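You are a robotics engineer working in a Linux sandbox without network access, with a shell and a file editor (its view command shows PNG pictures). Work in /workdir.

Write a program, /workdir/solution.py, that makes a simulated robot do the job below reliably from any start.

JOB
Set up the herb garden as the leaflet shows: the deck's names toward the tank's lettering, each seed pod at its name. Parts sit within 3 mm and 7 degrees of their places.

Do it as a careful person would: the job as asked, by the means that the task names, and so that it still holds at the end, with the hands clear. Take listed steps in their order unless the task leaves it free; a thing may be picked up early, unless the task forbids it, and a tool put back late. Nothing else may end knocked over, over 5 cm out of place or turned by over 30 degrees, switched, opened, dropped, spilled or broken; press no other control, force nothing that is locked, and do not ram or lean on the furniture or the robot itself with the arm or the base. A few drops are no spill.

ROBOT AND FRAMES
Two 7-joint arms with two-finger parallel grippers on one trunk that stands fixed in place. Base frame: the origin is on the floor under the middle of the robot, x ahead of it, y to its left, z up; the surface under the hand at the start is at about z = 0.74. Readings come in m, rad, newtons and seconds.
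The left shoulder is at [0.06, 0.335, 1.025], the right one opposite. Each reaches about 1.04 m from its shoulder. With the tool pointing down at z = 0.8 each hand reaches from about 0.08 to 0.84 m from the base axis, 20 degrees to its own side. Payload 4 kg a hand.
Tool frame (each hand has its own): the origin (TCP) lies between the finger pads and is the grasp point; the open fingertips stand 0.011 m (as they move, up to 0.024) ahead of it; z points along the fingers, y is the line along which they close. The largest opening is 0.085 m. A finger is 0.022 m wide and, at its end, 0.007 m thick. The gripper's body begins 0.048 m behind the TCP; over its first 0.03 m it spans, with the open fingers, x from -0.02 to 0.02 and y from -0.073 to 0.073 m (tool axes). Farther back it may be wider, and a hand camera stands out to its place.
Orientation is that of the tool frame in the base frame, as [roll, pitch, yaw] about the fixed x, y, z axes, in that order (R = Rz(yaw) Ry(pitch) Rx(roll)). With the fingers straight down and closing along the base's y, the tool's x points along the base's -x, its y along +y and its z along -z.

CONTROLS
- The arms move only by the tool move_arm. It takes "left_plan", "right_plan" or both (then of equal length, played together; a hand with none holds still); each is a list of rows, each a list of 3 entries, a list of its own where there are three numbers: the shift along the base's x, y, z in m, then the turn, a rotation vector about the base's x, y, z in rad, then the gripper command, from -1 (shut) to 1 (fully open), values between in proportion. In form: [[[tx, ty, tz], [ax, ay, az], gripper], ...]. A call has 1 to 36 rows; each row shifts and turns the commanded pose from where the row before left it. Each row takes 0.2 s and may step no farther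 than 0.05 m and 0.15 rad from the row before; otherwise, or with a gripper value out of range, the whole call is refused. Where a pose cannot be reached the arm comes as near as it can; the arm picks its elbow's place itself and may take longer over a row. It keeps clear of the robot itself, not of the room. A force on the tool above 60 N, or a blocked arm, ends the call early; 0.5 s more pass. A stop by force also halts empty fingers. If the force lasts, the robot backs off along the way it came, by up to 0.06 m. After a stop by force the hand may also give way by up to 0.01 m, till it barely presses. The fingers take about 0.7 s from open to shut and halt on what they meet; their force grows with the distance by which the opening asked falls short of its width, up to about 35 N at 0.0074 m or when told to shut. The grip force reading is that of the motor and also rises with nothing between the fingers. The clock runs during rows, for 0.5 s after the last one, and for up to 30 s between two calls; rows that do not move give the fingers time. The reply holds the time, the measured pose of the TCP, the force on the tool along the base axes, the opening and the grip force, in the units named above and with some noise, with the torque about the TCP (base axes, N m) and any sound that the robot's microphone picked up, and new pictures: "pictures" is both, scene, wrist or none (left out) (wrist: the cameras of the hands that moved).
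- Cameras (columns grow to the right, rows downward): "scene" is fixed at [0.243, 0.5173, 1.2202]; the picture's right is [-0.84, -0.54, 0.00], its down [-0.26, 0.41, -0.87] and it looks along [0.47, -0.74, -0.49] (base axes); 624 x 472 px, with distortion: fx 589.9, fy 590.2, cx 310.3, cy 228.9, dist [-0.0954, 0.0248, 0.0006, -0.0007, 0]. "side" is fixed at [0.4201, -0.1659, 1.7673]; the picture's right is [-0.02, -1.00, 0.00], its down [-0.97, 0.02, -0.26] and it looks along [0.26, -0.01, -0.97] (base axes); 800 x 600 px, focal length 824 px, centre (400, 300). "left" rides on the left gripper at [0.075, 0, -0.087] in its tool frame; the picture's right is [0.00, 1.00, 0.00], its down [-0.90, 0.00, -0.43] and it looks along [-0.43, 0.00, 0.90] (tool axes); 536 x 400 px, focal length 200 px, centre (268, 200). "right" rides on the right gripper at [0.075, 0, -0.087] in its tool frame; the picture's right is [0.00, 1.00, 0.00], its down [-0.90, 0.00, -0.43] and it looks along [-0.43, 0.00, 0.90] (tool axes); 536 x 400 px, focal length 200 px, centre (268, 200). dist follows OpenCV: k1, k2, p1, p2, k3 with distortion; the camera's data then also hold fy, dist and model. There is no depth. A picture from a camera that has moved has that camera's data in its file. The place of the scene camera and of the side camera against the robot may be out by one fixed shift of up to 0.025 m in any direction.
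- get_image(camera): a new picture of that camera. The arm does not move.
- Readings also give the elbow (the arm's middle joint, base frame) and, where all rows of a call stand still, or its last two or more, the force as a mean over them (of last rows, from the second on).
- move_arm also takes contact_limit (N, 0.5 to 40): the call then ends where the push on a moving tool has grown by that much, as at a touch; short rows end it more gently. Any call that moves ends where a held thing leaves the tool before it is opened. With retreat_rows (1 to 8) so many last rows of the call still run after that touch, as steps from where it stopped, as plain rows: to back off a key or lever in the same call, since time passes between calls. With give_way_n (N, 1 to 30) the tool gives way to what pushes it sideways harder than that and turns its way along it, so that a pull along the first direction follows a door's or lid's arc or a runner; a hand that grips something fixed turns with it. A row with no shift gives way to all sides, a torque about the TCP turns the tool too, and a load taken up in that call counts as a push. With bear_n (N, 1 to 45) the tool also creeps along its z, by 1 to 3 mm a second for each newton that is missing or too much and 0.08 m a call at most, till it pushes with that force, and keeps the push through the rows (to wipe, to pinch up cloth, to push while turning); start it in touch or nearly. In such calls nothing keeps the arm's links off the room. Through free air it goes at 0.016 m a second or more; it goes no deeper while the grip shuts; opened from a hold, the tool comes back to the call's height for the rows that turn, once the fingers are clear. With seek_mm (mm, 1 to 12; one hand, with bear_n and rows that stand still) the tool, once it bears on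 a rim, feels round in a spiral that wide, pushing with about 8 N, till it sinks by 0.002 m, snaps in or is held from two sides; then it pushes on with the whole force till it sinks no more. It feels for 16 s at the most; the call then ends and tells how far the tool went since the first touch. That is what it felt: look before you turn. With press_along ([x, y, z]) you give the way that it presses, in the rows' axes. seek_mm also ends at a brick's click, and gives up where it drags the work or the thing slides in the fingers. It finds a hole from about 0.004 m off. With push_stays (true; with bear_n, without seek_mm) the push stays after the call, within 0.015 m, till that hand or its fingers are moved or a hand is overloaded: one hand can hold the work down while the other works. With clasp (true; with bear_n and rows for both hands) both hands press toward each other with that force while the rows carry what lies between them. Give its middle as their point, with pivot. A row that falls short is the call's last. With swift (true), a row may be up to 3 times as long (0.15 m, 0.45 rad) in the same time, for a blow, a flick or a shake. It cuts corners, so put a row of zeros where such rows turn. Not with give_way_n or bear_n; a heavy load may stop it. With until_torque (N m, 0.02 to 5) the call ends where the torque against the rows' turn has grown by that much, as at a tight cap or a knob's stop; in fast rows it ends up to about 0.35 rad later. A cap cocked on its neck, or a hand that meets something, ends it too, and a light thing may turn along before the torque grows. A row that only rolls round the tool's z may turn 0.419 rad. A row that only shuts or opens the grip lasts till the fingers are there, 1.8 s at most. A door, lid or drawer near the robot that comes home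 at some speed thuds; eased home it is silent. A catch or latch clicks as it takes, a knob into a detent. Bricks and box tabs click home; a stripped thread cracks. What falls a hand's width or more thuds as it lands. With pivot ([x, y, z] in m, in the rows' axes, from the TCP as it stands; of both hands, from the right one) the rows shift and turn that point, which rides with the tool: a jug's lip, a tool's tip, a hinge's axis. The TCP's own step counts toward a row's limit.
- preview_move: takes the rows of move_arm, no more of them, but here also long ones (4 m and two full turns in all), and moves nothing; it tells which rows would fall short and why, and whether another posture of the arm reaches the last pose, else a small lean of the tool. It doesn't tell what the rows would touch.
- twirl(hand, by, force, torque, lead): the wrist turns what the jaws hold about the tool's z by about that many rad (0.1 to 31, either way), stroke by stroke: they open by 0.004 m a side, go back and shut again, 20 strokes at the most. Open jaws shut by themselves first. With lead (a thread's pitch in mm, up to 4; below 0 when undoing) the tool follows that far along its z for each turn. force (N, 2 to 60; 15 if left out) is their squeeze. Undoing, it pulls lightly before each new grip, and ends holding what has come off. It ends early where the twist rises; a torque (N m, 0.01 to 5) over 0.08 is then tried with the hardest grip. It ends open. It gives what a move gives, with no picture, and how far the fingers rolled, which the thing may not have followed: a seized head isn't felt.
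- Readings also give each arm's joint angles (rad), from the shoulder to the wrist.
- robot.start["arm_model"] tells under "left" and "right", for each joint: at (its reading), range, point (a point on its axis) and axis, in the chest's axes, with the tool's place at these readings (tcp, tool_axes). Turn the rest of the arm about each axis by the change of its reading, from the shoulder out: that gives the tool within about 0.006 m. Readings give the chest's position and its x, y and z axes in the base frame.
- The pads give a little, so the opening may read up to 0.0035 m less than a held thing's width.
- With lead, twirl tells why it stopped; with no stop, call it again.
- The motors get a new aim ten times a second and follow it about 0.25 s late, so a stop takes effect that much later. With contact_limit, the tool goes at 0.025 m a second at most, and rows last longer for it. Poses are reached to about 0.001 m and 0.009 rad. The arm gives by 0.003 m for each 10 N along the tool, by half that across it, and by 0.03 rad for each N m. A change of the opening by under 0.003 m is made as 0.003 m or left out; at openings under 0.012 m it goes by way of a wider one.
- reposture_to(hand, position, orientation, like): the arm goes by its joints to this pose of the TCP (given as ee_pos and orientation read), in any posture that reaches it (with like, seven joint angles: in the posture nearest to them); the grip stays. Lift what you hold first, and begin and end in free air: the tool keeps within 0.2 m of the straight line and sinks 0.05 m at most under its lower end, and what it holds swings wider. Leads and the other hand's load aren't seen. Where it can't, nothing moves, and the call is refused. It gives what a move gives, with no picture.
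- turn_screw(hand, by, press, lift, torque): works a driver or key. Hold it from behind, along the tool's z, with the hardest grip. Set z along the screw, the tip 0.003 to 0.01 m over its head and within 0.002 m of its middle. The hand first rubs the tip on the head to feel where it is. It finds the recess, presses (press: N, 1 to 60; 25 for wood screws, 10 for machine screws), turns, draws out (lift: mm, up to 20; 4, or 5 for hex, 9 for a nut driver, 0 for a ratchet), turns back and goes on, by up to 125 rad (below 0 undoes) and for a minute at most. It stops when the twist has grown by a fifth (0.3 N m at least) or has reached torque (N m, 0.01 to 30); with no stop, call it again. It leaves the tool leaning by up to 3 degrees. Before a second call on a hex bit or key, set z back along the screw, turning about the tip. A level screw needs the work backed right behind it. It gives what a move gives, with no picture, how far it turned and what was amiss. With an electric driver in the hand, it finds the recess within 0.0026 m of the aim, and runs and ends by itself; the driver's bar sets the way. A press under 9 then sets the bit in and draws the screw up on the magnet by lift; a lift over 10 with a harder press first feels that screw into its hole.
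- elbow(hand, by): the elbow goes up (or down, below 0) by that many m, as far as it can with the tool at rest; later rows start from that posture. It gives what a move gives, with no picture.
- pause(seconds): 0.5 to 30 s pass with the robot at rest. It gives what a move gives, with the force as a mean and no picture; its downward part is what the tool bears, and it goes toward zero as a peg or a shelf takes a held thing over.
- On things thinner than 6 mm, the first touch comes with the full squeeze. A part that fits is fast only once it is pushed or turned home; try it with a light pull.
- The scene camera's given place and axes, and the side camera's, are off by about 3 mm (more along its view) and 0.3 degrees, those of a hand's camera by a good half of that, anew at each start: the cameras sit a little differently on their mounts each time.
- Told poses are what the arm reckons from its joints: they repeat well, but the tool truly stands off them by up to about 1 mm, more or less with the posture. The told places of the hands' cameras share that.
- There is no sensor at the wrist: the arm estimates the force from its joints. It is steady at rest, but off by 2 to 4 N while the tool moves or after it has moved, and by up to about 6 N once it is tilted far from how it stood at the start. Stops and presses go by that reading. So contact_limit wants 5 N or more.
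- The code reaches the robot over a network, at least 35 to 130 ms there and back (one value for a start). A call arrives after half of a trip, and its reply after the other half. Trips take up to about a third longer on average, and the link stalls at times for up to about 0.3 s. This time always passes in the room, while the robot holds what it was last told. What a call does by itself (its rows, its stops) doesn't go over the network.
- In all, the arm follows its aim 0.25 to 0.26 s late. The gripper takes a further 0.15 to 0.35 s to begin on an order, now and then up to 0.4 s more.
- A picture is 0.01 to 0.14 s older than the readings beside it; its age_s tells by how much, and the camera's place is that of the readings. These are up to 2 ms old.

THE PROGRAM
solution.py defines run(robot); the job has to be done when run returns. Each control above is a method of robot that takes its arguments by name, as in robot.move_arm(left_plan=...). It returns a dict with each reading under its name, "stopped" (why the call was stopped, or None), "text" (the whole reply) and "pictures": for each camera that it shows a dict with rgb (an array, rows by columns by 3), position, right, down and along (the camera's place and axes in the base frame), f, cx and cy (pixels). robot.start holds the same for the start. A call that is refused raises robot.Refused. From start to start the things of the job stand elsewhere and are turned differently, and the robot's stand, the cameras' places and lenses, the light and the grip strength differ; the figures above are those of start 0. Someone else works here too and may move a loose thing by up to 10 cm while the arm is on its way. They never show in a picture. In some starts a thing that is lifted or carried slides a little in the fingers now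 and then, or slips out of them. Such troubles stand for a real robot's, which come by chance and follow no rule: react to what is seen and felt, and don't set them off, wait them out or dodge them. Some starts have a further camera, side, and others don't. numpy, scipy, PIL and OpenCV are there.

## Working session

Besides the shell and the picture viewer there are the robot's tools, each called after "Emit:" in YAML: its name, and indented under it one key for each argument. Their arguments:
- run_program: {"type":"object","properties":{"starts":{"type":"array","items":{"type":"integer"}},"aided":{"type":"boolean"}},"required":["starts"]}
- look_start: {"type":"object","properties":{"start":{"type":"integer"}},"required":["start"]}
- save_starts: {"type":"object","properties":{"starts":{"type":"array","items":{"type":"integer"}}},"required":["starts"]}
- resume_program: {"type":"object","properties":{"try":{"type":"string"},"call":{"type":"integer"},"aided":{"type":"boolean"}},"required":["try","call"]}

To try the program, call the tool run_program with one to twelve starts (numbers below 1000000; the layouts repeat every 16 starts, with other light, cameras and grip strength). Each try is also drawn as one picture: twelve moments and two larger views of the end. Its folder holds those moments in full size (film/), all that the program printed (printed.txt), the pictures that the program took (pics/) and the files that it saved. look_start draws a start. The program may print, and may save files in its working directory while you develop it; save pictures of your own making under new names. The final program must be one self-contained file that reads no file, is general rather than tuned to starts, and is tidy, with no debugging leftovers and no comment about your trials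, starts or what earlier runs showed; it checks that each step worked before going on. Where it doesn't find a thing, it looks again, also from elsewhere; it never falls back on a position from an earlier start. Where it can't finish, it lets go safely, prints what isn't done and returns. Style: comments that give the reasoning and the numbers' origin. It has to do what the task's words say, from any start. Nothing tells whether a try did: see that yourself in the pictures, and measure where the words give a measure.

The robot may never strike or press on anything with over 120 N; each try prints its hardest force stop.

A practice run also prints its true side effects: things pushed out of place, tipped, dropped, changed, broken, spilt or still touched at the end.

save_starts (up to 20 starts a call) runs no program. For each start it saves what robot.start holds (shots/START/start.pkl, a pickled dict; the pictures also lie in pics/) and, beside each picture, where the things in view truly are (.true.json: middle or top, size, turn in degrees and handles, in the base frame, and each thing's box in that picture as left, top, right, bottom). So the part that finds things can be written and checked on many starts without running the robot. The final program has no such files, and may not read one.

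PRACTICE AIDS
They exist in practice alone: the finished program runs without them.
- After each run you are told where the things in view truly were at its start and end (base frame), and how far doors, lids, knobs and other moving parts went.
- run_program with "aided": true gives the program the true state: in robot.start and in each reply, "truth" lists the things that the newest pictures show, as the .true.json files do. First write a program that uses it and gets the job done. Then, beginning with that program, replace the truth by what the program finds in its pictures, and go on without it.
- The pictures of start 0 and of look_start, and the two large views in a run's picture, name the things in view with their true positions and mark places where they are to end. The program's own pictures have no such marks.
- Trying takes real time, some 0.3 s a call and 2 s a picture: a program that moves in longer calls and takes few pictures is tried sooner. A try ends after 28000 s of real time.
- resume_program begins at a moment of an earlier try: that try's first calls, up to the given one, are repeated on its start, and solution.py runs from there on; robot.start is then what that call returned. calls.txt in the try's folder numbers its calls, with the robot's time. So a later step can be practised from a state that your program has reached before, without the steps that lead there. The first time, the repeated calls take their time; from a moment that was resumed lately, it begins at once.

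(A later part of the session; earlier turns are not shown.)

```bash
cd /workdir && cat src/30_vision.py src/40_search.py
```

```text
# ---------------------------------------------------------------- pictures

# A hand camera in its tool's frame, as the pictures' data give it; its axes are right, down, along.
CAMERA = shift(0.075, 0, -0.0875) @ turn(-25.48 * DEG * Y) @ turn(np.pi / 2 * Z)
TABLE_LIGHT = 100       # pictures are scaled so that the table has this grey value
CELL = 3 * MM           # the part of the table that is searched, as a grid
FIELD = np.stack(np.meshgrid(np.arange(0.38, 1.0, CELL), np.arange(-0.82, 0.46, CELL), 0, indexing="ij"), -1)[:, :, 0]


class View:
    """One picture of a hand camera, with soft maps that tell how well each pixel fits each paint."""

    def __init__(self, picture, gap, mount=np.eye(4), gains=np.ones(3)):
        # The common ceiling keeps overexposed white from taking on a tint.
        self.rgb = np.minimum(picture["rgb"] * gains, 255 * gains.min()).astype(np.float32)
        axes = np.array([picture[k] for k in ("right", "down", "along")])
        told = shift(picture["position"]) @ turn(Rotation.from_matrix(axes.T).as_rotvec())
        self.tool, self.gap = told @ inverse(CAMERA), gap
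        self.remount(mount)
        self.focal = picture["f"]
        self.centre = np.array([picture["cx"], picture["cy"]]) - 0.5    # pixel i spans i to i + 1
        self.free = self.past_gripper()
        self.measure_colours()

    def remount(self, mount):
        camera = self.tool @ CAMERA @ mount
        self.eye, self.axes = camera[:3, 3], camera[:3, :3].T

    def project(self, points):
        local = (np.asarray(points) - self.eye) @ self.axes.T
        return self.centre + self.focal * local[..., :2] / np.maximum(local[..., 2:], 0.005)

    def sight(self, pixels):
        flat = (np.asarray(pixels, float) - self.centre) / self.focal
        return flat @ self.axes[:2] + self.axes[2]

    def on_level(self, pixels, height):
        sight = self.sight(pixels)
        return self.eye + sight * (height - self.eye[2]) / np.minimum(sight[..., 2:], -1e-3)

    def past_gripper(self):
        hidden = np.zeros(self.rgb.shape[:2], np.uint8)
        for block in gripper_blocks(self.gap):
            corners = np.round(self.project(apply(self.tool, block))).astype(np.int32)
            cv2.fillConvexPoly(hidden, cv2.convexHull(corners), 1)
        return 1 - cv2.dilate(hidden, np.ones((3, 3), np.uint8)).astype(np.float32)

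    def measure_colours(self):
        rgb = cv2.GaussianBlur(self.rgb, (0, 0), 0.7)
        red, green, blue = cv2.split(rgb)
        total = red + green + blue + 30     # the 30 calms the hue of dark, grainy pixels
        self.warm, self.green = (red - blue) / total, (2 * green - red - blue) / total
        self.light = rgb.mean(2) / TABLE_LIGHT
        self.maps = {}

    def balance(self):
        """From a view of the whole table: the gains that make white neutral and the table TABLE_LIGHT."""
        pixels = self.project(FIELD + TABLE_Z * Z)
        colours = self.sample(cv2.blur(self.rgb, (3, 3)), pixels)[self.sample(self.free, pixels) > 0.99]
        table, colours = np.median(colours.mean(1)), colours[colours.max(1) < 245]
        white = np.median(colours[colours.min(1) >= np.percentile(colours.min(1), 96)], axis=0)
        return white.mean() / white * TABLE_LIGHT / table

    def paint(self, name):
        if name not in self.maps:
            self.maps[name] = PAINTS[name](self.warm, self.green, self.light).astype(np.float32)
        return self.maps[name]

    @staticmethod
    def sample(image, pixels):
        flat = np.asarray(pixels, np.float32).reshape(len(pixels), -1, 2)
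        values = cv2.remap(image, flat, None, cv2.INTER_LINEAR, borderMode=cv2.BORDER_CONSTANT)
        return values.reshape(np.shape(pixels)[:-1] + image.shape[2:])


def band(value, a, b, c, d):
    return np.minimum(ramp(value, a, b), ramp(value, d, c))


# By warmth, greenness and light. In balanced pictures the wooden top reads about (0.14, 0.01, 1),
# white (0, 0, 1.9), a dome (-0.06, 0.02, 1.6), the deck (-0.08, -0.02, 0.7), the pump (-0.08, -0.03, 0.3).
PAINTS = {
    "white": lambda w, g, l: band(w, -0.16, -0.08, 0.03, 0.11) * band(g, -0.2, -0.1, 0.1, 0.2) * ramp(l, 0.3, 0.8),
    "glass": lambda w, g, l: band(w, -0.25, -0.18, -0.02, 0.10) * band(g, -0.15, -0.05, 0.12, 0.22) * ramp(l, 0.3, 0.7),
    "metal": lambda w, g, l: ramp(w, 0.12, 0.03) * band(g, -0.2, -0.1, 0.1, 0.2),
    "slate": lambda w, g, l: ramp(w, 0.08, -0.02) * band(g, -0.2, -0.1, 0.1, 0.2) * band(l, 0.08, 0.2, 1.05, 1.4),
    "black": lambda w, g, l: ramp(l, 0.85, 0.25) * ramp(w, 0.16, 0.04) * band(g, -0.3, -0.15, 0.15, 0.3),
    "darker": lambda w, g, l: -np.log(l + 0.1),
    "paler": lambda w, g, l: 0.6 * ramp(w, 0.14, 0.02) + 0.8 * np.log(l + 0.1),
    "vivid": lambda w, g, l: ramp(np.hypot(w + 0.05, g), 0.12, 0.35),
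    "blue": lambda w, g, l: ramp(w * np.minimum(l, 1.2), -0.04, -0.14) * ramp(g, -0.35, -0.2),
    "green": lambda w, g, l: ramp(g, 0.12, 0.33) * ramp(w, 0.2, 0.1),
    "yellow": lambda w, g, l: ramp(g, 0.09, 0.2) * ramp(w, 0.12, 0.25),
    "purple": lambda w, g, l: ramp(g, -0.1, -0.28) * ramp(w, 0.15, 0.0),
    "orange": lambda w, g, l: ramp(w, 0.25, 0.39) * ramp(g, 0.12, 0.02),
}


# ---------------------------------------------------------------- fitting a shape to its edges

CHANCE, FOUND, CERTAIN = 0.35, 0.5, 0.8     # shares of a part's edges that are in place
NARROW, WIDE = (4, 3, 2, 2), (9, 7, 5, 4, 3, 2, 2)      # how far the rounds of a fit look for an edge, pixels


def first_hit(parts, eye, sight):
    """For rays eye + t * sight: the t at which each meets one of the parts."""
    nearest, rays = np.full(len(sight), np.inf), unit(sight)
    for part in parts:
        toward = part.pose[:3, 3] - eye
        if toward @ toward - (rays @ toward).max() ** 2 > part.shape.radius ** 2:
            continue
        back = inverse(part.pose)
        local_eye, local_sight = apply(back, eye), sight @ back[:3, :3].T
        for solid in part.shape.solids:
            nearest = np.minimum(nearest, solid.entry(local_eye, local_sight))
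    return nearest


def visible_edges(shape, pose, view, others=()):
    """The shape's edges that should show in this view, as (paint, points, outward directions)."""
    eye = apply(inverse(pose), view.eye)
    marks = [mark for mark in shape.marks if mark.face[0] @ pose[2, :3] > 0.75]
    plain = None if marks else "any" if shape.paint == "metal" else shape.paint     # metal mirrors any colour
    paints = {solid: solid.paint or plain for solid in shape.solids + shape.hulls}
    groups = []
    for solid, paint in paints.items():
        if paint:
            points, outward = solid.outline(eye)
            # An edge shows if the ray just outside it passes the same paint and all that is nearer.
            sight, keep = points + MM * outward - eye, np.ones(len(points), bool)
            for other in paints:
                if other is not solid and (other in shape.solids or paints[other] == paint):
                    keep &= other.entry(eye, sight) > (1e9 if paints[other] == paint else 1)
            groups.append((paint, points[keep], outward[keep]))
    for mark in marks:
        sight = mark.point - eye
        keep = dot(mark.face, unit(sight)) < -0.2
        for solid in shape.solids:
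            keep &= solid.entry(eye, sight) > 1 - 6 * MM / np.linalg.norm(sight, axis=1)    # some lie sunken
        outward = unit(np.cross(mark.tangent, sight))
        outward *= np.sign(dot(outward, mark.other))[:, None]
        groups.append((mark.paint, mark.point[keep], outward[keep]))
    for paint, points, outward in groups:
        if len(points):
            points, outward = apply(pose, points), outward @ pose[:3, :3].T
            keep = view.sample(view.free, view.project(points)) > 0.99
            keep &= first_hit(others, view.eye, points + 0.7 * MM * outward - view.eye) > 0.985
            if keep.any():
                yield paint, points[keep], outward[keep]


def find_edges(view, paint, points, outward, reach):
    """Searches across each expected edge, up to reach pixels, for a step out of the paint.

    The paint picks the edge; the plain colour gradient, which has no bias, places it.
    Returns the offsets along the picture's normals, those normals and a strength from 0 to 1.
    """
    pixels = view.project(points)
    normal = unit(outward @ view.axes[:2].T)
    steps = np.arange(-reach - 2, reach + 2.1, 0.5)
    line = pixels[:, None] + steps[:, None] * normal[:, None]
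    beside = (normal[:, ::-1] * [1, -1])[:, None]
    colour = sum(view.sample(view.rgb, line + k * beside) for k in (-0.8, 0, 0.8)) / 3
    inside = view.sample(view.paint(paint), line) if paint != "any" else np.tile(-steps, (len(line), 1))
    slope = np.linalg.norm(colour[:, 2:] - colour[:, :-2], axis=2)
    slope = (slope[:, :-2] + 2 * slope[:, 1:-1] + slope[:, 2:]) / 4      # now at steps[2:-2]
    before, here, after = slope[:, 1:-3], slope[:, 2:-2], slope[:, 3:-1]    # at steps[4:-4]
    drop = (inside[:, :-8] + inside[:, 1:-7] - inside[:, 7:-1] - inside[:, 8:]) / 2
    strength = ramp(drop, 0.05, 0.45) * ramp(here, 4, 20) * ((here >= before) & (here > after))
    strength *= view.sample(view.free, line[:, 4:-4]) > 0.99
    best = np.argmax(strength * np.sqrt(here) * np.exp(-0.5 * (steps[4:-4] / reach) ** 2), axis=1)
    rows = np.arange(len(points))
    a, b, c = before[rows, best], here[rows, best], after[rows, best]
    offset = steps[4:-4][best] + 0.25 * np.clip((a - c) / np.minimum(a - 2 * b + c, -1e-6), -1, 1)
    return offset, normal, strength[rows, best]


def edge_equations(shape, pose, view, others, reach, pivot):
    """A row for each expected edge point: how its pixel offset changes as the shape shifts and turns
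    about the pivot (six numbers), the offset found, the edge's strength and its say in the match."""
    table = [np.zeros((0, 9))]
    for paint, points, outward in visible_edges(shape, pose, view, others):
        offset, normal, strength = find_edges(view, paint, points, outward, reach)
        sight = points - view.eye
        depth = (sight @ view.axes[2])[:, None]
        across = normal @ view.axes[:2]
        pull = (across - dot(across, sight)[:, None] / depth * view.axes[2]) * view.focal / depth
        # Short sides and small features tell one turn from another, so they get nearly the say of long ones.
        sides = np.argmax(np.hstack([outward @ pose[:3, :3], -outward @ pose[:3, :3]]), axis=1)
        say = 1 / (np.bincount(sides)[sides] + 8)
        table.append(np.column_stack([pull, np.cross(points - pivot, pull), offset, strength, say]))
    return np.vstack(table)


def solve(table, stiffness, moved, reach):
    """Least squares that lets go of stray edges. Returns the step and the share of edges that agree."""
    rows, (offsets, strengths, say) = table[:, :-3], table[:, -3:].T
    step = np.zeros(len(moved))
    for scale in (reach, reach / 2, reach / 3, reach / 4):
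        weights = strengths / (1 + ((offsets - rows @ step) / scale) ** 2) ** 2
        step = np.linalg.solve(rows.T @ (rows * weights[:, None]) + stiffness,
                               rows.T @ (weights * offsets) - stiffness @ moved)
    agreement = ramp(strengths, 0.05, 0.4) * ramp(np.abs(offsets - rows @ step), 1.6, 0.8)
    return step, float(say @ agreement / (say.sum() + 1e-9))


def nudged(pose, step, pivot):
    return shift(pivot + step[:3]) @ turn(step[3:]) @ shift(-pivot) @ pose


@dataclass
class Fit:
    pose: np.ndarray
    match: float        # the share of the expected edge points that were found in place
    count: float        # how many edge points were expected in a view

    @property
    def score(self):
        """The match, but a few points prove nothing."""
        return self.match * ramp(self.count, 8, 24)

    @property
    def refuted(self):
        return bool(self.count > 24 and self.match < CHANCE)


NOTHING = Fit(np.eye(4), 0, 0)


def fit(shape, pose, views, slack, others=(), reaches=(6, 4, 3, 2, 2), axes=np.eye(3), hinge=None):
    """Moves a pose till the shape's edges lie on those in the pictures.

    slack tells how far the pose may be off: three shifts and three turns, along the given axes and
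    about the hinge, a point on the shape. reaches are the search widths of the rounds, in pixels.
    """
    frame = np.kron(np.eye(2), axes)
    stiffness = frame @ np.diag(1 / np.square(slack)) @ frame.T
    moved = np.zeros(6)
    for reach in reaches:
        pivot = apply(pose, shape.solids[0].centre if hinge is None else hinge)
        table = np.vstack([edge_equations(shape, pose, view, others, reach, pivot) for view in views])
        step, match = solve(table, stiffness, moved, reach)
        moved += step
        pose = nudged(pose, step, pivot)
    return Fit(pose, match, len(table) / len(views))


def standing(distance, angle):
    """The slack of a thing that stands on a level surface of known height."""
    return np.array([distance, distance, 0.01 * MM, 0.01 * DEG, 0.01 * DEG, angle])


def afloat(distance, angle):
    return np.repeat([distance, angle], 3)


def fit_mount(part, views, others):
    """Finds how a hand camera truly sits, from pictures of one standing part from several sides."""
    stiffness = np.diag(1 / np.square([*standing(10 * MM, 3 * DEG), *[2 * MM] * 3, *[0.3 * DEG] * 3]))
    pose, mount, moved = part.pose, np.eye(4), np.zeros(12)
    for reach in (8, 6, 4, 3, 2, 2):
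        tables = []
        for view in views:
            view.remount(mount)
            table = edge_equations(part.shape, pose, view, others, reach, pose[:3, 3])
            # Moving the camera one way does what moving the part the other way would.
            pull, torque = table[:, :3], table[:, 3:6] + np.cross(pose[:3, 3] - view.eye, table[:, :3])
            tables.append(np.hstack([table[:, :6], -pull @ view.axes.T, -torque @ view.axes.T, table[:, 6:]]))
        step, match = solve(np.vstack(tables), stiffness, moved, reach)
        moved += step
        pose, mount = nudged(pose, step[:6], pose[:3, 3]), mount @ shift(step[6:9]) @ turn(step[9:])
    return mount, Fit(pose, match, np.mean([len(table) for table in tables]))


# ---------------------------------------------------------------- finding parts

# The ways in which a part can lie on a flat surface, as turns in degrees; the usual one first.
# A basket on its side rests on its flange and its foot; the pump can rest on its spout and one edge.
ATTITUDES = {"post": [90 * X, 90 * Y], "pump": [0 * X, 90 * X, 90 * Y, 141 * Y], "basket": [0 * X, 78 * X, 180 * X],
             **dict.fromkeys(("dome", *HERBS), [0 * X, 90 * X, 180 * X]), "leaflet": [-29 * X]}


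def resting(kind, level):
    """The poses of a part that lies on a surface, with the middle of its first solid over the origin."""
    parts = [Part(kind, turn(attitude * DEG)) for attitude in ATTITUDES.get(kind, [0 * X])]
    return [shift(-apply(part.pose, part.shape.solids[0].centre)[:2], level - part.bottom) @ part.pose
            for part in parts]


def plan_view(views, paint, height):
    """A paint map of the table as from straight above, true for things at this height."""
    total, weight = 0, 1e-3
    for view in views:
        points = FIELD + height * Z
        pixels = view.project(points)
        sight = unit(points - view.eye)
        # Steep rays count most: they show little of a thing's sides.
        share = view.sample(view.free, pixels) * ramp(-sight[..., 2], 0.5, 1) ** 3
        total, weight = total + share * view.sample(view.paint(paint), pixels), weight + share
    return (total / weight).astype(np.float32)


def stamp(kind, pose):
    """A filter that answers 1 where the part's footprint is full of paint and its surroundings bare."""
    solids = SHAPES[kind].solids[:1] if kind in (*HERBS, "leaflet") else SHAPES[kind].solids
    half = int(np.abs(apply(pose, SHAPES[kind].corners)[:, :2]).max() / CELL) + 5
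    inside = np.zeros((2 * half + 1, 2 * half + 1), np.uint8)
    for solid in solids:
        cells = np.round((apply(pose, solid.edges.point)[:, 1::-1] / CELL + half) * 16).astype(np.int32)
        cv2.fillConvexPoly(inside, cv2.convexHull(cells), 1, shift=4)
    square = np.ones((3, 3), np.uint8)
    around = cv2.dilate(inside, square, iterations=4) - cv2.dilate(inside, square)
    if kind == "basket" and abs(pose[2, 2]) > 0.9:      # its bore is dark
        cv2.circle(inside, (half, half), round(12 * MM / CELL), 0, -1)
        cv2.circle(around, (half, half), round(9 * MM / CELL), 2, -1)
    return (inside / inside.sum() - around / around.sum()).astype(np.float32)


def guesses(kind, rest, views, taken, most):
    """The places where the plan view looks most like the part, each as a list of the likeliest turns."""
    shape = SHAPES[kind]
    body = (shape.hulls + shape.solids)[0]
    top = apply(rest, body.edges.point)[:, 2].max()
    paint = plan_view(views, shape.paint, 0.7 * top + 0.3 * apply(rest, body.centre)[2])
    round_from_above = kind in ROUND and abs(rest[2, 2]) > 0.9
    peaks, most_turns = [], 16 if shape.radius < 0.06 else 4    # a small footprint tells little of the turn
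    for yaw in np.arange(0, 360, 360 if round_from_above else 7.5) * DEG:
        score = cv2.filter2D(paint, -1, stamp(kind, turn(yaw * Z) @ rest), borderType=cv2.BORDER_CONSTANT)
        cells = np.argwhere((score > 0.15) & (score >= cv2.dilate(score, np.ones((7, 7), np.uint8))))
        peaks += [(score[i, j], FIELD[i, j], yaw) for i, j in cells]
    places = []
    for _, spot, yaw in sorted(peaks, key=lambda peak: -peak[0]):
        near = [turns for centre, turns in places if np.linalg.norm(centre - spot) < 0.02]
        if near and len(near[0]) < most_turns or not near and len(places) < most:
            guess = Part(kind, shift(spot) @ turn(yaw * Z) @ rest)
            if near and not any(alike(guess, other) for other in near[0]):
                near[0].append(guess)
            elif not near and not any(overlap(guess, other) for other in taken):
                places.append((spot, [guess]))
    return [turns for _, turns in places]


def overlap(part, other):
    centres = [part.middle, *(apply(part.pose, solid.centre) for solid in part.shape.solids[:2])]
    local = apply(inverse(other.pose), centres)
    if other.kind == "leaflet":     # the parts printed on it mustn't pass for real ones, which would be behind it
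        aside, behind, _ = local[0]
        return behind > -15 * MM and abs(aside) < 0.22 + 0.6 * behind
    return any(solid.distance(local).min() < 2 * MM for solid in other.shape.solids)


def alike(part, other):
    return angle_between(part.pose, nearest_like(part.kind, other.pose, part.pose)) < 20 * DEG


def worth(view, part):
    """A view is good if it shows all of the part, from near and from steeply above."""
    sight = part.middle - view.eye
    shown = view.sample(view.free, view.project(apply(part.pose, part.shape.corners))).mean()
    return shown * ramp(-unit(sight)[2], 0.3, 1) / np.linalg.norm(sight)


def best_views(part, views):
    return sorted(views, key=lambda view: -worth(view, part))[:3]


def weigh(guess, views, taken, slack):
    """Fits a guess. It counts for nothing inside another part, and for less if it would mostly be hidden."""
    views = best_views(guess, views)
    found = fit(guess.shape, guess.pose, views, slack, taken, WIDE)
    part = Part(guess.kind, found.pose)
    points = apply(part.pose, part.shape.solids[0].edges.point)
    shown = [view.sample(view.free, view.project(points)) * (first_hit(taken, view.eye, points - view.eye) > 0.98)
             for view in views]
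    found.match *= ramp(np.mean(shown), 0.2, 0.45) * (not any(overlap(part, other) for other in taken))
    return found


def find(kind, level, views, taken):
    """The best fit of a part that lies flat at this level and isn't one of the taken.

    A less usual attitude has to fit clearly better.
    """
    best = NOTHING
    for rest in resting(kind, level):
        to_beat = best.score + 0.1
        for turns in guesses(kind, rest, views, taken, 8):
            for guess in turns:
                found = weigh(guess, views, taken, standing(10 * MM, 10 * DEG))
                if found.score > to_beat:
                    best, to_beat = found, found.score
            if best.score > CERTAIN:
                return best
    return best


def find_leaning(kind, views, taken):
    """The best fit of a part that leans on something: each way of lying flat is tilted and let loose."""
    fits = [NOTHING]
    for rest in resting(kind, TABLE_Z):
        for guess in sum(guesses(kind, rest, views, taken, 2), []):
            axes = (guess.pose @ inverse(rest))[:3, :3]
            for tilt in (0 * X, X, -X, Y, -Y):
                pose = nudged(guess.pose, np.hstack([3 * MM * Z, 25 * DEG * axes @ tilt]), guess.middle)
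                found = weigh(Part(kind, pose), views, taken, afloat(8 * MM, 12 * DEG))
                if -3 * MM < Part(kind, found.pose).bottom - TABLE_Z < 12 * MM:
                    fits.append(found)
    return max(fits, key=lambda found: found.score)


def ground_under(part, parts):
    """The height of the surface below a part's middle."""
    return max(TABLE_Z, part.middle[2] - first_hit(parts, part.middle, -Z[None])[0])
```

```bash
cd /workdir && cat src/50_arm.py src/60_plan.py
```

```text
# ---------------------------------------------------------------- one arm

ROW_SHIFT, ROW_TURN = 0.04, 0.14    # a little under what a row may step
TOUCH = 8       # N; the force reading wanders by 2 to 4 N while the tool moves
WRIST_BACK, ARM_LENGTH = 0.31, 0.715    # from the arm model; stretched out, the arm is 0.735 long


class Setback(Exception):
    """Something went otherwise than planned, and the step has to be begun anew."""


def travel_level(parts, point, hanging=0.0):
    """The TCP's height at which the fingers, and what hangs from them, pass over all round a point.

    No loose part is over 60 mm high. Hand and load reach out 0.2 m, and waypoints lie 0.15 m apart.
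    """
    tops = [part.top for part in parts if part.kind != "leaflet"        # that stands behind all the rest
            and np.linalg.norm((part.middle - point)[:2]) < 0.35]
    return max([TABLE_Z + 60 * MM] + tops) + max(hanging, tip_reach(0)) + 25 * MM


def raised(tool, parts, hanging=0.0):
    return lifted(tool, max(0, travel_level(parts, tool[:3, 3], hanging) - tool[2, 3]))


class Arm:
    """Rows add up on the commanded pose, not on the measured one, so that pose is kept as aim."""

    def __init__(self, robot, name):
        self.robot, self.name = robot, name
        self.side = 1 if name == "left" else -1
        self.shoulder = np.add(robot.start["chest position"], robot.start["arm_model"][name]["point"][1])
        self.read(robot.start)
        self.aim, self.opening = self.pose, OPEN
        self.held_gap = None        # the opening on the part in the hand
        self.mount = np.eye(4)      # how the camera's true place differs from the told one
        self.gains = View(robot.start["pictures"][name], self.gap).balance()

    def read(self, reply):
        angles = Rotation.from_euler("xyz", reply[f"{self.name}_orientation"])
        self.pose = shift(reply[f"{self.name}_ee_pos"]) @ turn(angles.as_rotvec())
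        self.gap = reply[f"{self.name}_finger_gap"]
        self.force = np.array(reply[f"{self.name}_wrist_force"])
        self.reply = reply

    def row(self, step=np.zeros(3), rotvec=np.zeros(3)):
        return [step.tolist(), rotvec.tolist(), float(np.clip(2 * self.opening / OPEN - 1, -1, 1))]

    def rows(self, poses, most_shift, most_turn=ROW_TURN):
        rows = []
        for start, end in zip([self.aim, *poses], poses):
            step, rotvec = end[:3, 3] - start[:3, 3], rotation_between(start, end)
            count = int(max(np.linalg.norm(step) / most_shift, np.linalg.norm(rotvec) / most_turn)) + 1
            rows += [self.row(step / count, rotvec / count)] * count
        return rows

    def play(self, rows, **options):
        """Runs rows. Tells whether they all ran; if not, the robot goes on from where it stands."""
        for first in range(0, len(rows), 36):
            try:
                self.read(self.robot.move_arm(**{f"{self.name}_plan": rows[first:first + 36]}, **options))
            except self.robot.Refused as refusal:
                self.aim = self.pose
                raise Setback(refusal)
            stopped = self.reply["stopped"] or "short" in self.reply["text"]
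            if stopped:
                self.aim = self.pose
            if self.held_gap and self.gap < max(self.held_gap - 1.2 * MM, (self.held_gap + self.opening) / 2):
                self.held_gap = None
                raise Setback("it left the fingers")
            if stopped:
                return False
        return True

    def move(self, *poses, step=ROW_SHIFT):
        rows, self.aim = self.rows(poses, step), poses[-1]
        if not self.play(rows):
            raise Setback(f"the {self.name} arm didn't get where it was sent")

    def feel(self, pose, step):
        """Moves down till the tool is there or touches something. Tells whether it got there.

        The joints' friction can pass for a touch, but only a true one comes again at the same height.
        """
        touched = np.inf
        while True:
            rows, self.aim = self.rows([pose], step), pose
            if self.play(rows, contact_limit=TOUCH) or self.pose[2, 3] < pose[2, 3] + 4 * MM:
                return True
            if self.pose[2, 3] > touched - 1.5 * MM:
                return False
            touched = self.pose[2, 3]
            self.move(lifted(self.aim, 5 * MM))

    def rise(self, parts, hanging=0.0):
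        self.move(self.within_reach(raised(self.aim, parts, hanging)), step=20 * MM)

    def settle(self, pose, within=0.3 * MM):
        """The joints stick by about a millimetre, so the aim is moved till the reading is right."""
        for _ in range(5):
            miss, skew = pose[:3, 3] - self.pose[:3, 3], rotation_between(self.pose, pose)
            if np.linalg.norm(miss * [1, 1, 0.3]) < within and np.linalg.norm(skew) < 12 * within:
                break
            at = self.aim[:3, 3]
            self.move(shift(at + 0.7 * miss) @ turn(0.7 * skew) @ shift(-at) @ self.aim)

    def set_opening(self, opening):
        self.opening, self.held_gap = opening, None
        self.play([self.row()])

    def look(self):
        self.play([self.row()], pictures="wrist")
        return View(self.reply["pictures"][self.name], self.gap, self.mount, self.gains)

    def twist(self, pose):
        """How far the wrist is wound from the middle of its range; its stops are at 175 degrees.

        In the middle the camera faces away from the shoulder, and 15 degrees inward (joint readings).
        """
        return wrap(azimuth_of(pose) - heading(pose[:3, 3] - self.shoulder) + self.side * 15 * DEG)

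    def stretch(self, pose):
        return np.linalg.norm(apply(pose, -WRIST_BACK * Z) - self.shoulder)

    def within_reach(self, pose):
        """The pose, drawn level toward the shoulder as far as the arm's length asks."""
        out = apply(pose, -WRIST_BACK * Z) - self.shoulder
        excess = np.linalg.norm(out[:2]) - np.sqrt(ARM_LENGTH ** 2 - out[2] ** 2)
        return shift(-max(0, excess) * unit(out[:2]), 0) @ pose

    def route(self, start, end, parts, hanging=0.0):
        """Up, across and down, as waypoints; the wrist turns the way that keeps it off its stops."""
        first, last = (raised(pose, parts, hanging) for pose in (start, end))
        here, there = first[:3, 3], last[:3, 3]
        swing = (self.twist(end) - self.twist(start)
                 + wrap(heading(there - self.shoulder) - heading(here - self.shoulder)))
        tilt = rotation_between(start, turn(-swing * Z) @ end)
        count = int(max(abs(swing) / (35 * DEG), np.linalg.norm(there - here) / 0.15)) + 1
        across = [shift(here + share * (there - here)) @ turn(share * swing * Z) @ turn(share * tilt)
                  @ shift(-here) @ first for share in np.arange(1, count) / count]
        return [first, *(self.within_reach(raised(pose, parts, hanging)) for pose in across), last, end]

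    def can_follow(self, poses):
        try:
            reply = self.robot.preview_move(**{f"{self.name}_plan": self.rows(poses, 0.3, 1.2)})
        except self.robot.Refused:
            return False
        if "would fall short" in reply["text"]: note(reply["text"][:200])  #dev
        return "would fall short" not in reply["text"]


# ---------------------------------------------------------------- choosing a grip

@dataclass
class Handling:
    floor: float        # the fingertips stay above this height on the part (mm), clear of what surrounds its seat
    widths: dict        # the camera's azimuth on the part (degrees) -> the width between the pads (mm)
    depth: float        # how far it sinks from the rim of its seat till it is home (mm)
    squeeze: float = 85     # how much less than the width the jaws are asked for (mm); 85 is all they have


HANDLING = {
    "pump": Handling(13, {0: 30, 90: 40}, 8),
    "deck": Handling(13, {90: 12, -90: 12}, 7),
    "basket": Handling(27, {0: 37}, 28),
    **{herb: Handling(33, {0: 23}, 34) for herb in HERBS},
    "dome": Handling(12, {0: 44}, 10, 3),       # a full grip flattens it, and it won't go over the basket
    "post": Handling(120, {90: 22, 0: 14}, 35),
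    "hood": Handling(5, {90: 32, -90: 32}, 24),
}
PLAY = 6 * MM       # each open pad passes the part at this distance
LEANS = (0, 6, 12, 18, 24, 30, 38, 45, 52, 60, 72, 85, 98, 110, 122, 135, 150, 165, 180)  # tool to part, degrees
MOST_LEAN = 56 * DEG
MOST_SLANT = 0.55   # the sine of the angle by which the jaws may close off the level


def gripper_points(gap):
    """Points all over the gripper and its camera, in the tool frame."""
    camera = apply(CAMERA, [(x, y, z) for x in (-0.022, 0.022) for y in (-0.022, 0.022) for z in (-0.025, 0.003)])
    points = [a + share * (b - a) for block in gripper_blocks(gap) + [camera]
              for i, a in enumerate(block) for b in block[:i] for share in np.linspace(0, 1, 7)]
    _, first = np.unique(np.round(np.array(points) / (4 * MM)), axis=0, return_index=True)
    return np.vstack([np.array(points)[first], *gripper_blocks(gap)[:2]])


def lowest(tool, gap):
    return min(apply(tool, block)[:, 2].min() for block in gripper_blocks(gap))


def crowding(points, parts):
    """A cost that grows as the points come near the parts; infinite within a millimetre."""
    cost = 0
    for part in parts:
        local = apply(inverse(part.pose), points)
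        for solid in part.shape.solids:
            if solid.distance(local.mean(0)) < 0.17:    # no point is farther from their middle
                distance = solid.distance(local).min() - (part.kind == "leaflet") * 8 * MM      # roughly placed
                cost += np.exp(-distance / (3 * MM)) if distance > MM else np.inf
    return 6 * cost


def grips(kind):
    """The tool poses, in the part's frame, at which it can be held, each with the width there.

    A part is stood up by taking it with the tool leaning one way and putting it down leaning the
    other. Leans over 60 degrees serve only to take up a fallen part and lay it down better.
    """
    for azimuth, width in HANDLING[kind].widths.items():
        for lean in sorted({side * lean for side in SIDES for lean in LEANS}):
            pad, upright = (tool_pose(0 * Z, azimuth * DEG, angle * DEG) @ shift((10 * MM - tip_reach(width * MM)) * Z)
                            for angle in (lean, lean if abs(lean) <= 60 else 0))
            yield lifted(pad, HANDLING[kind].floor * MM - lowest(upright, width * MM)), width * MM


def clear_of_ground(tool, width, part):
    """A grip, drawn back along the pads till the fingers clear what the part lies on.

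    Jaws that close aslant must still reach past the part's middle; else there is no such grip.
    """
    slant = tool[2, 1]
    up = Z - slant * tool[:3, 1]
    lack = part.bottom + 2 * MM - min(lowest(tool, width), lowest(tool, width + 2 * PLAY))
    tool = shift(up * max(0, lack) / up[2]) @ tool
    tips = apply(tool, [(side * 11 * MM, 0, tip_reach(width)) for side in SIDES])
    return tool if abs(slant) < 0.15 or tips[:, 2].min() < part.middle[2] - MM else None


def strain(arm, tool, level):
    """A cost for how awkward a pose, and the spot above it at travel level, are for the arm."""
    stretch = max(arm.stretch(tool), arm.stretch(lifted(tool, max(0, level - tool[2, 3]))))
    lean = np.arccos(np.clip(-tool[2, 2], -1, 1))
    if stretch > ARM_LENGTH or lean > MOST_LEAN or abs(arm.twist(tool)) > 168 * DEG:
        return np.inf
    return (0.4 * (lean / (20 * DEG)) ** 2 + ramp(stretch, ARM_LENGTH - 0.03, ARM_LENGTH) ** 2
            + 2 * ramp(abs(arm.twist(tool)), 120 * DEG, 168 * DEG) ** 2)


@dataclass
class Plan:
    cost: float
    arm: Arm
    width: float
    start: np.ndarray   # the part's poses, each the twin by symmetry that goes with the grip
    goal: np.ndarray
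    grip: np.ndarray    # the tool's pose on the part

    @property
    def pick(self):
        return self.start @ self.grip

    @property
    def put(self):
        return self.goal @ self.grip

    @property
    def hanging(self):
        return self.grip[2, 3]

    def is_like(self, other):
        return self.arm is other.arm and max(angle_between(self.pick, other.pick),
                                             angle_between(self.put, other.put)) < 20 * DEG


def plans(arms, part, target, parts):
    """All ways to take a part and set it down at the target, the best first."""
    others = [other for other in parts if other is not part]
    turns, found, bodies = symmetries(part.kind), [], {}
    for arm in arms:
        for grip, width in grips(part.kind):
            if width not in bodies:
                bodies[width] = np.vstack([gripper_points(width + 2 * PLAY), *gripper_blocks(width + 2 * MM)[:2]])
            level, put_level = (travel_level(others, spot, grip[2, 3]) for spot in (part.middle, target[:3, 3]))
            puts = {}
            for one in turns:
                pick = part.pose @ one @ grip
                usable = abs(pick[2, 1]) < MOST_SLANT and strain(arm, pick, level) < np.inf
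                pick = clear_of_ground(pick, width, part) if usable else None
                if pick is None:
                    continue
                cost = strain(arm, pick, level) + crowding(apply(pick, bodies[width]), others)
                cost += 8 * pick[2, 1] ** 2 + 0.1 * abs(arm.twist(pick) - arm.twist(arm.aim))
                if cost == np.inf:
                    continue
                held = inverse(part.pose @ one) @ pick
                key = tuple(np.round(held[:3, 3] / MM))
                if key not in puts:
                    puts[key] = []
                    for goal in (target @ other for other in turns if other[2, 2] > 0):
                        put = goal @ held
                        put_cost = strain(arm, put, put_level)
                        if put_cost < np.inf and lowest(put, width) > TABLE_Z + MM:
                            put_cost += crowding(apply(lifted(put, 4 * MM), bodies[width]), others)
                            puts[key] += [(put_cost, put, goal)] * bool(put_cost < np.inf)
                found += [Plan(cost + put_cost + 0.2 * abs(arm.twist(put) - arm.twist(pick)),
                               arm, width, part.pose @ one, goal, held) for put_cost, put, goal in puts[key]]
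    return sorted(found, key=lambda plan: plan.cost)


def stopovers(part, parts):
    """Poses for a part on free spots of the table in easy reach: the usual attitude first, the opener spot first."""
    others = [other for other in parts if other is not part]
    spots = [np.array([x, y, TABLE_Z]) for x in (0.50, 0.56) for y in np.arange(-0.45, 0.3, 0.07)]
    room = [min(solid.distance(apply(inverse(other.pose), spot)) for other in others for solid in other.shape.solids)
            for spot in spots]
    spots = [spots[k] * (X + Y) for k in np.argsort(room)[::-1] if np.linalg.norm(spots[k] - part.middle) > 0.06]
    outline = np.vstack([solid.edges.point for solid in part.shape.solids])
    for rest in resting(part.kind, TABLE_Z):
        yaws = [0] if part.kind in ROUND and abs(rest[2, 2]) > 0.9 else range(0, 360, 45)
        poses = [shift(spot) @ turn(yaw * DEG * Z) @ rest for spot in spots for yaw in yaws]
        yield from [pose for pose in poses if crowding(apply(pose, outline), others) < 0.001][:16]     # 26 mm clear


def viewpoints(arm, point, parts):
    """Three tool poses from which the camera sees a point from well apart."""
    level, body, options = travel_level(parts, point), gripper_points(OPEN), []
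    ray = unit(CAMERA[:3, 2] - 0.25 * CAMERA[:3, 1])        # passes well clear of the fingertips
    for azimuth in np.arange(0, 360, 30) * DEG:
        for lean in np.array([-12, 10, 35]) * DEG:
            tool = tool_pose(point, azimuth, lean) @ shift(-CAMERA[:3, 3])
            sight = tool[:3, :3] @ ray
            tool = shift(-sight * max(0.2, (level - tool[2, 3]) / -sight[2])) @ tool
            cost = 0.3 * strain(arm, tool, level) + crowding(apply(tool, body), parts)
            if cost < np.inf and np.hypot(*tool[:2, 3]) > 0.35:
                options.append((cost, sight, tool))
    chosen = []
    for _ in options[:3]:
        chosen.append(min(options, key=lambda option: option[0] - 4 * min(
            [1] + [np.linalg.norm(option[1] - sight) for _, sight, _ in chosen])))
    return sorted((tool for _, _, tool in chosen), key=arm.twist)
```

```bash
cd /workdir && cat src/65_bench.py
```

```text
# ---------------------------------------------------------------- what stands where

@dataclass(eq=False)
class Seat:
    """A place in the finished garden."""
    kind: str
    under: "Seat" = None
    offset: tuple = (0, 0, 0)       # mm, on the part in the seat under it
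    part: Part = None
    felt_home: bool = False         # the part was felt to go all the way in
    failures: list = field(default_factory=list)    # the plans that have gone wrong
    dead_ends: int = 0              # how often there was no plan at all

    @property
    def pose(self):
        return self.under.part.pose @ shift(np.array(self.offset) * MM)

    def holds(self, pose):
        """Whether a part at this pose is home: as near as the job asks, give or take the seat's play."""
        home = nearest_like(self.kind, self.pose, pose)
        hinge = SHAPES[self.kind].corners.mean(0) * Z
        off = apply(pose, hinge) - apply(home, hinge)
        return np.linalg.norm(off[:2]) < 3.5 * MM and abs(off[2]) < 3 * MM and angle_between(home, pose) < 7 * DEG


def leaflet_order(herbs):
    """The seats in the order of the leaflet's steps; herbs are the names on the deck, left to right."""
    tank = Seat("tank")
    deck, post = Seat("deck", tank, (0, 0, 53)), Seat("post", tank, (*SOCKET, 25))
    baskets = [Seat("basket", deck, (*hole, PLATE - 28)) for hole in HOLES]
    pods = [Seat(herb, basket, (0, 0, 4)) for herb, basket in zip(herbs, baskets)]
    domes = [Seat("dome", basket, (0, 0, 28)) for basket in baskets]
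    return [tank, Seat("pump", tank, (0, 0, 4)), deck, *baskets, *pods, *domes, post, Seat("hood", post, (0, 0, 136))]


def read_herbs(deck, views):
    """The herbs in the order of the coloured bars that go with the names on the deck."""
    bars = apply(deck.pose, np.array([[(x + along, y, PLATE) for along in (-15, 0, 15)] for x, y in BARS]) * MM)
    votes = [sum(view.sample(view.paint(colour) * view.free, view.project(bars)).sum(1) for view in views)
             for colour in HERBS.values()]
    _, order = linear_sum_assignment(np.transpose(votes), maximize=True)
    return [list(HERBS)[index] for index in order]


class Bench:
    """Keeps track of the parts. A lost one keeps its last pose, and its seat till it is found elsewhere."""

    def __init__(self):
        self.parts, self.seats = [], []
        self.lost = [Part(kind, shift(FIELD.mean((0, 1)) + TABLE_Z * Z)) for kind in KIT for _ in range(KIT[kind])]

    def but(self, part):
        """The other parts, as far as their places are known."""
        return [other for other in self.parts + list(filter(self.seat_of, self.lost)) if other is not part]

    @property
    def obstacles(self):
        return self.parts + self.lost

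    def seat_of(self, part):
        return next((seat for seat in self.seats if seat.part is part), None)

    def loose(self, kind):
        return [part for part in self.parts if part.kind == kind and not self.seat_of(part)]

    def riders(self, part):
        """All that sits in or on a part."""
        above = [seat.part for seat in self.seats if seat.part and seat.under and seat.under.part is part]
        return above + [rider for other in above for rider in self.riders(other)]

    @property
    def landmark(self):
        """The part that tells best where the garden is: the deck once it is on, else the tank."""
        seated = {seat.kind: seat.part for seat in self.seats if seat.part}
        return seated.get("deck", seated.get("tank"))

    def shift_part(self, part, pose):
        change = pose @ inverse(part.pose)
        moved = self.seats[0].part if part is self.landmark else part
        for other in [moved, *self.riders(moved)]:
            other.pose = change @ other.pose

    def doubt(self, part):
        if part in self.parts:
            self.parts.remove(part)
            self.lost.append(part)

    def accept(self, part):
        self.lost.remove(part)
        self.parts.append(part)

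    def unseat(self, part):
        for other in [part, *self.riders(part)] if self.seat_of(part) else []:
            self.seat_of(other).part = None
            if other is not part:
                self.doubt(other)

    def refit(self, part, views, play):
        """Fits a part that stands about where it is believed to; play is in m.

        A wide search may catch on a neighbouring edge, so it has to fit clearly better than a narrow one.
        """
        found, wide = (fit(part.shape, part.pose, views, standing(play, play / 0.06), self.but(part), reaches)
                       for reaches in (NARROW, WIDE))
        if play > 4 * MM and wide.score > found.score + 0.15:
            found = wide
        note(" refit", part.kind, f"m{found.match:.2f} n{found.count:.0f}", dpose(part.pose, found.pose), vs(Part(part.kind, found.pose)))  #dev
        if found.score > FOUND:
            self.shift_part(part, found.pose)
        return found

    def review(self, views):
        """Doubts each part that someone may have moved, if these views ought to show it and don't."""
        missing = []
        for part in self.parts:
            shown = [view for view in best_views(part, views) if worth(view, part) > 2.5]
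            if shown and part.kind != "leaflet" and (part is self.landmark or not self.seat_of(part)):
                found = fit(part.shape, part.pose, shown, standing(2 * MM, 2 * DEG), self.but(part), NARROW)
                missing += [part] * found.refuted
                if found.refuted: note(" DOUBT", part.kind, f"m{found.match:.2f} n{found.count:.0f}", vs(part))  #dev
        for part in missing:
            self.doubt(part)
        return missing

    def search(self, views):
        """Looks for the lost parts in these views."""
        for part in sorted(self.lost, key=lambda part: list(SHAPES).index(part.kind)):
            seat = self.seat_of(part)
            if part is self.landmark and (self.riders(part) or not self.tank_stands_under(part, views)):
                found = self.whole_garden(views)
            else:
                found = self.near_seat(seat, views) if seat else NOTHING
                if found.score < CERTAIN and not (found.score > FOUND and seat.holds(found.pose)):
                    elsewhere = self.anywhere(part, views)
                    if elsewhere.score > max(found.score, CERTAIN if seat and seat.felt_home else 0):
                        found = elsewhere
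                if found.score > FOUND:
                    self.settle(part, found.pose, views)
            note(" search", part.kind, f"m{found.match:.2f} n{found.count:.0f}", "seated" * bool(self.seat_of(part)), vs(Part(part.kind, found.pose)))  #dev
            if found.score > FOUND:
                self.accept(part)

    def whole_garden(self, views):
        """Finds the garden, which moves as one, by its landmark."""
        part = self.landmark
        loose = [other for other in self.parts if not self.seat_of(other)]
        found = find(part.kind, part.bottom, views, loose)
        if found.score > CHANCE:
            self.shift_part(part, found.pose)
        return self.refit(part, best_views(part, views), 2 * MM)

    def tank_stands_under(self, part, views):
        tank = self.seats[0].part
        return part is not tank and fit(tank.shape, tank.pose, views, standing(2 * MM, 2 * DEG),
                                        self.but(tank) + [part]).score > 0.4

    def near_seat(self, seat, views):
        """The best fit of a part that is in its seat, or has stuck on the way in."""
        guesses = [Part(seat.kind, lifted(seat.pose, height * MM)) for height in range(0, HANDLING[seat.kind].depth + 7, 7)]
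        return max((fit(guess.shape, guess.pose, best_views(guess, views), afloat(4 * MM, 4 * DEG), self.but(seat.part),
                        (7, 5, 4, 3, 2, 2)) for guess in guesses), key=lambda found: found.score)

    def anywhere(self, part, views):
        """The best fit of a part that lies on the table, in the tank or on the deck."""
        others, best = self.but(part), NOTHING
        floors = [seat.part.pose[2, 3] + {"tank": 4, "deck": PLATE}[seat.kind] * MM
                  for seat in self.seats if seat.part in others and seat.kind in ("tank", "deck")]
        for level in [TABLE_Z, *floors]:
            found = find(part.kind, level, views, others)
            if found.score > best.score + 0.1 and abs(ground_under(Part(part.kind, found.pose), others) - level) < 2 * MM:
                best = found
            if best.score > CERTAIN:
                return best
        if best.score < FOUND + 0.15:
            leaning = find_leaning(part.kind, views, others)
            if leaning.score > max(best.score, FOUND) + 0.15:       # a fit so free finds more by chance
                return leaning
        return best

    def settle(self, part, pose, views):
        """Takes a found pose. In a seat only the post and the hood on it have play enough to lean."""
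        seat = self.seat_of(part)
        if not (seat and seat.holds(pose)):
            self.unseat(part)
        elif part.kind not in ("post", "hood"):
            pose = fit(part.shape, seat.pose, views, standing(2 * MM, 2 * DEG), self.but(part)).pose
        else:
            slack = [0.3 * MM, 0.3 * MM, 0.01 * MM, 1 * DEG, 1 * DEG, 1 * DEG]
            pose = fit(part.shape, seat.pose, views, slack, self.but(part), hinge=20 * MM * Z).pose
        part.pose = pose
```

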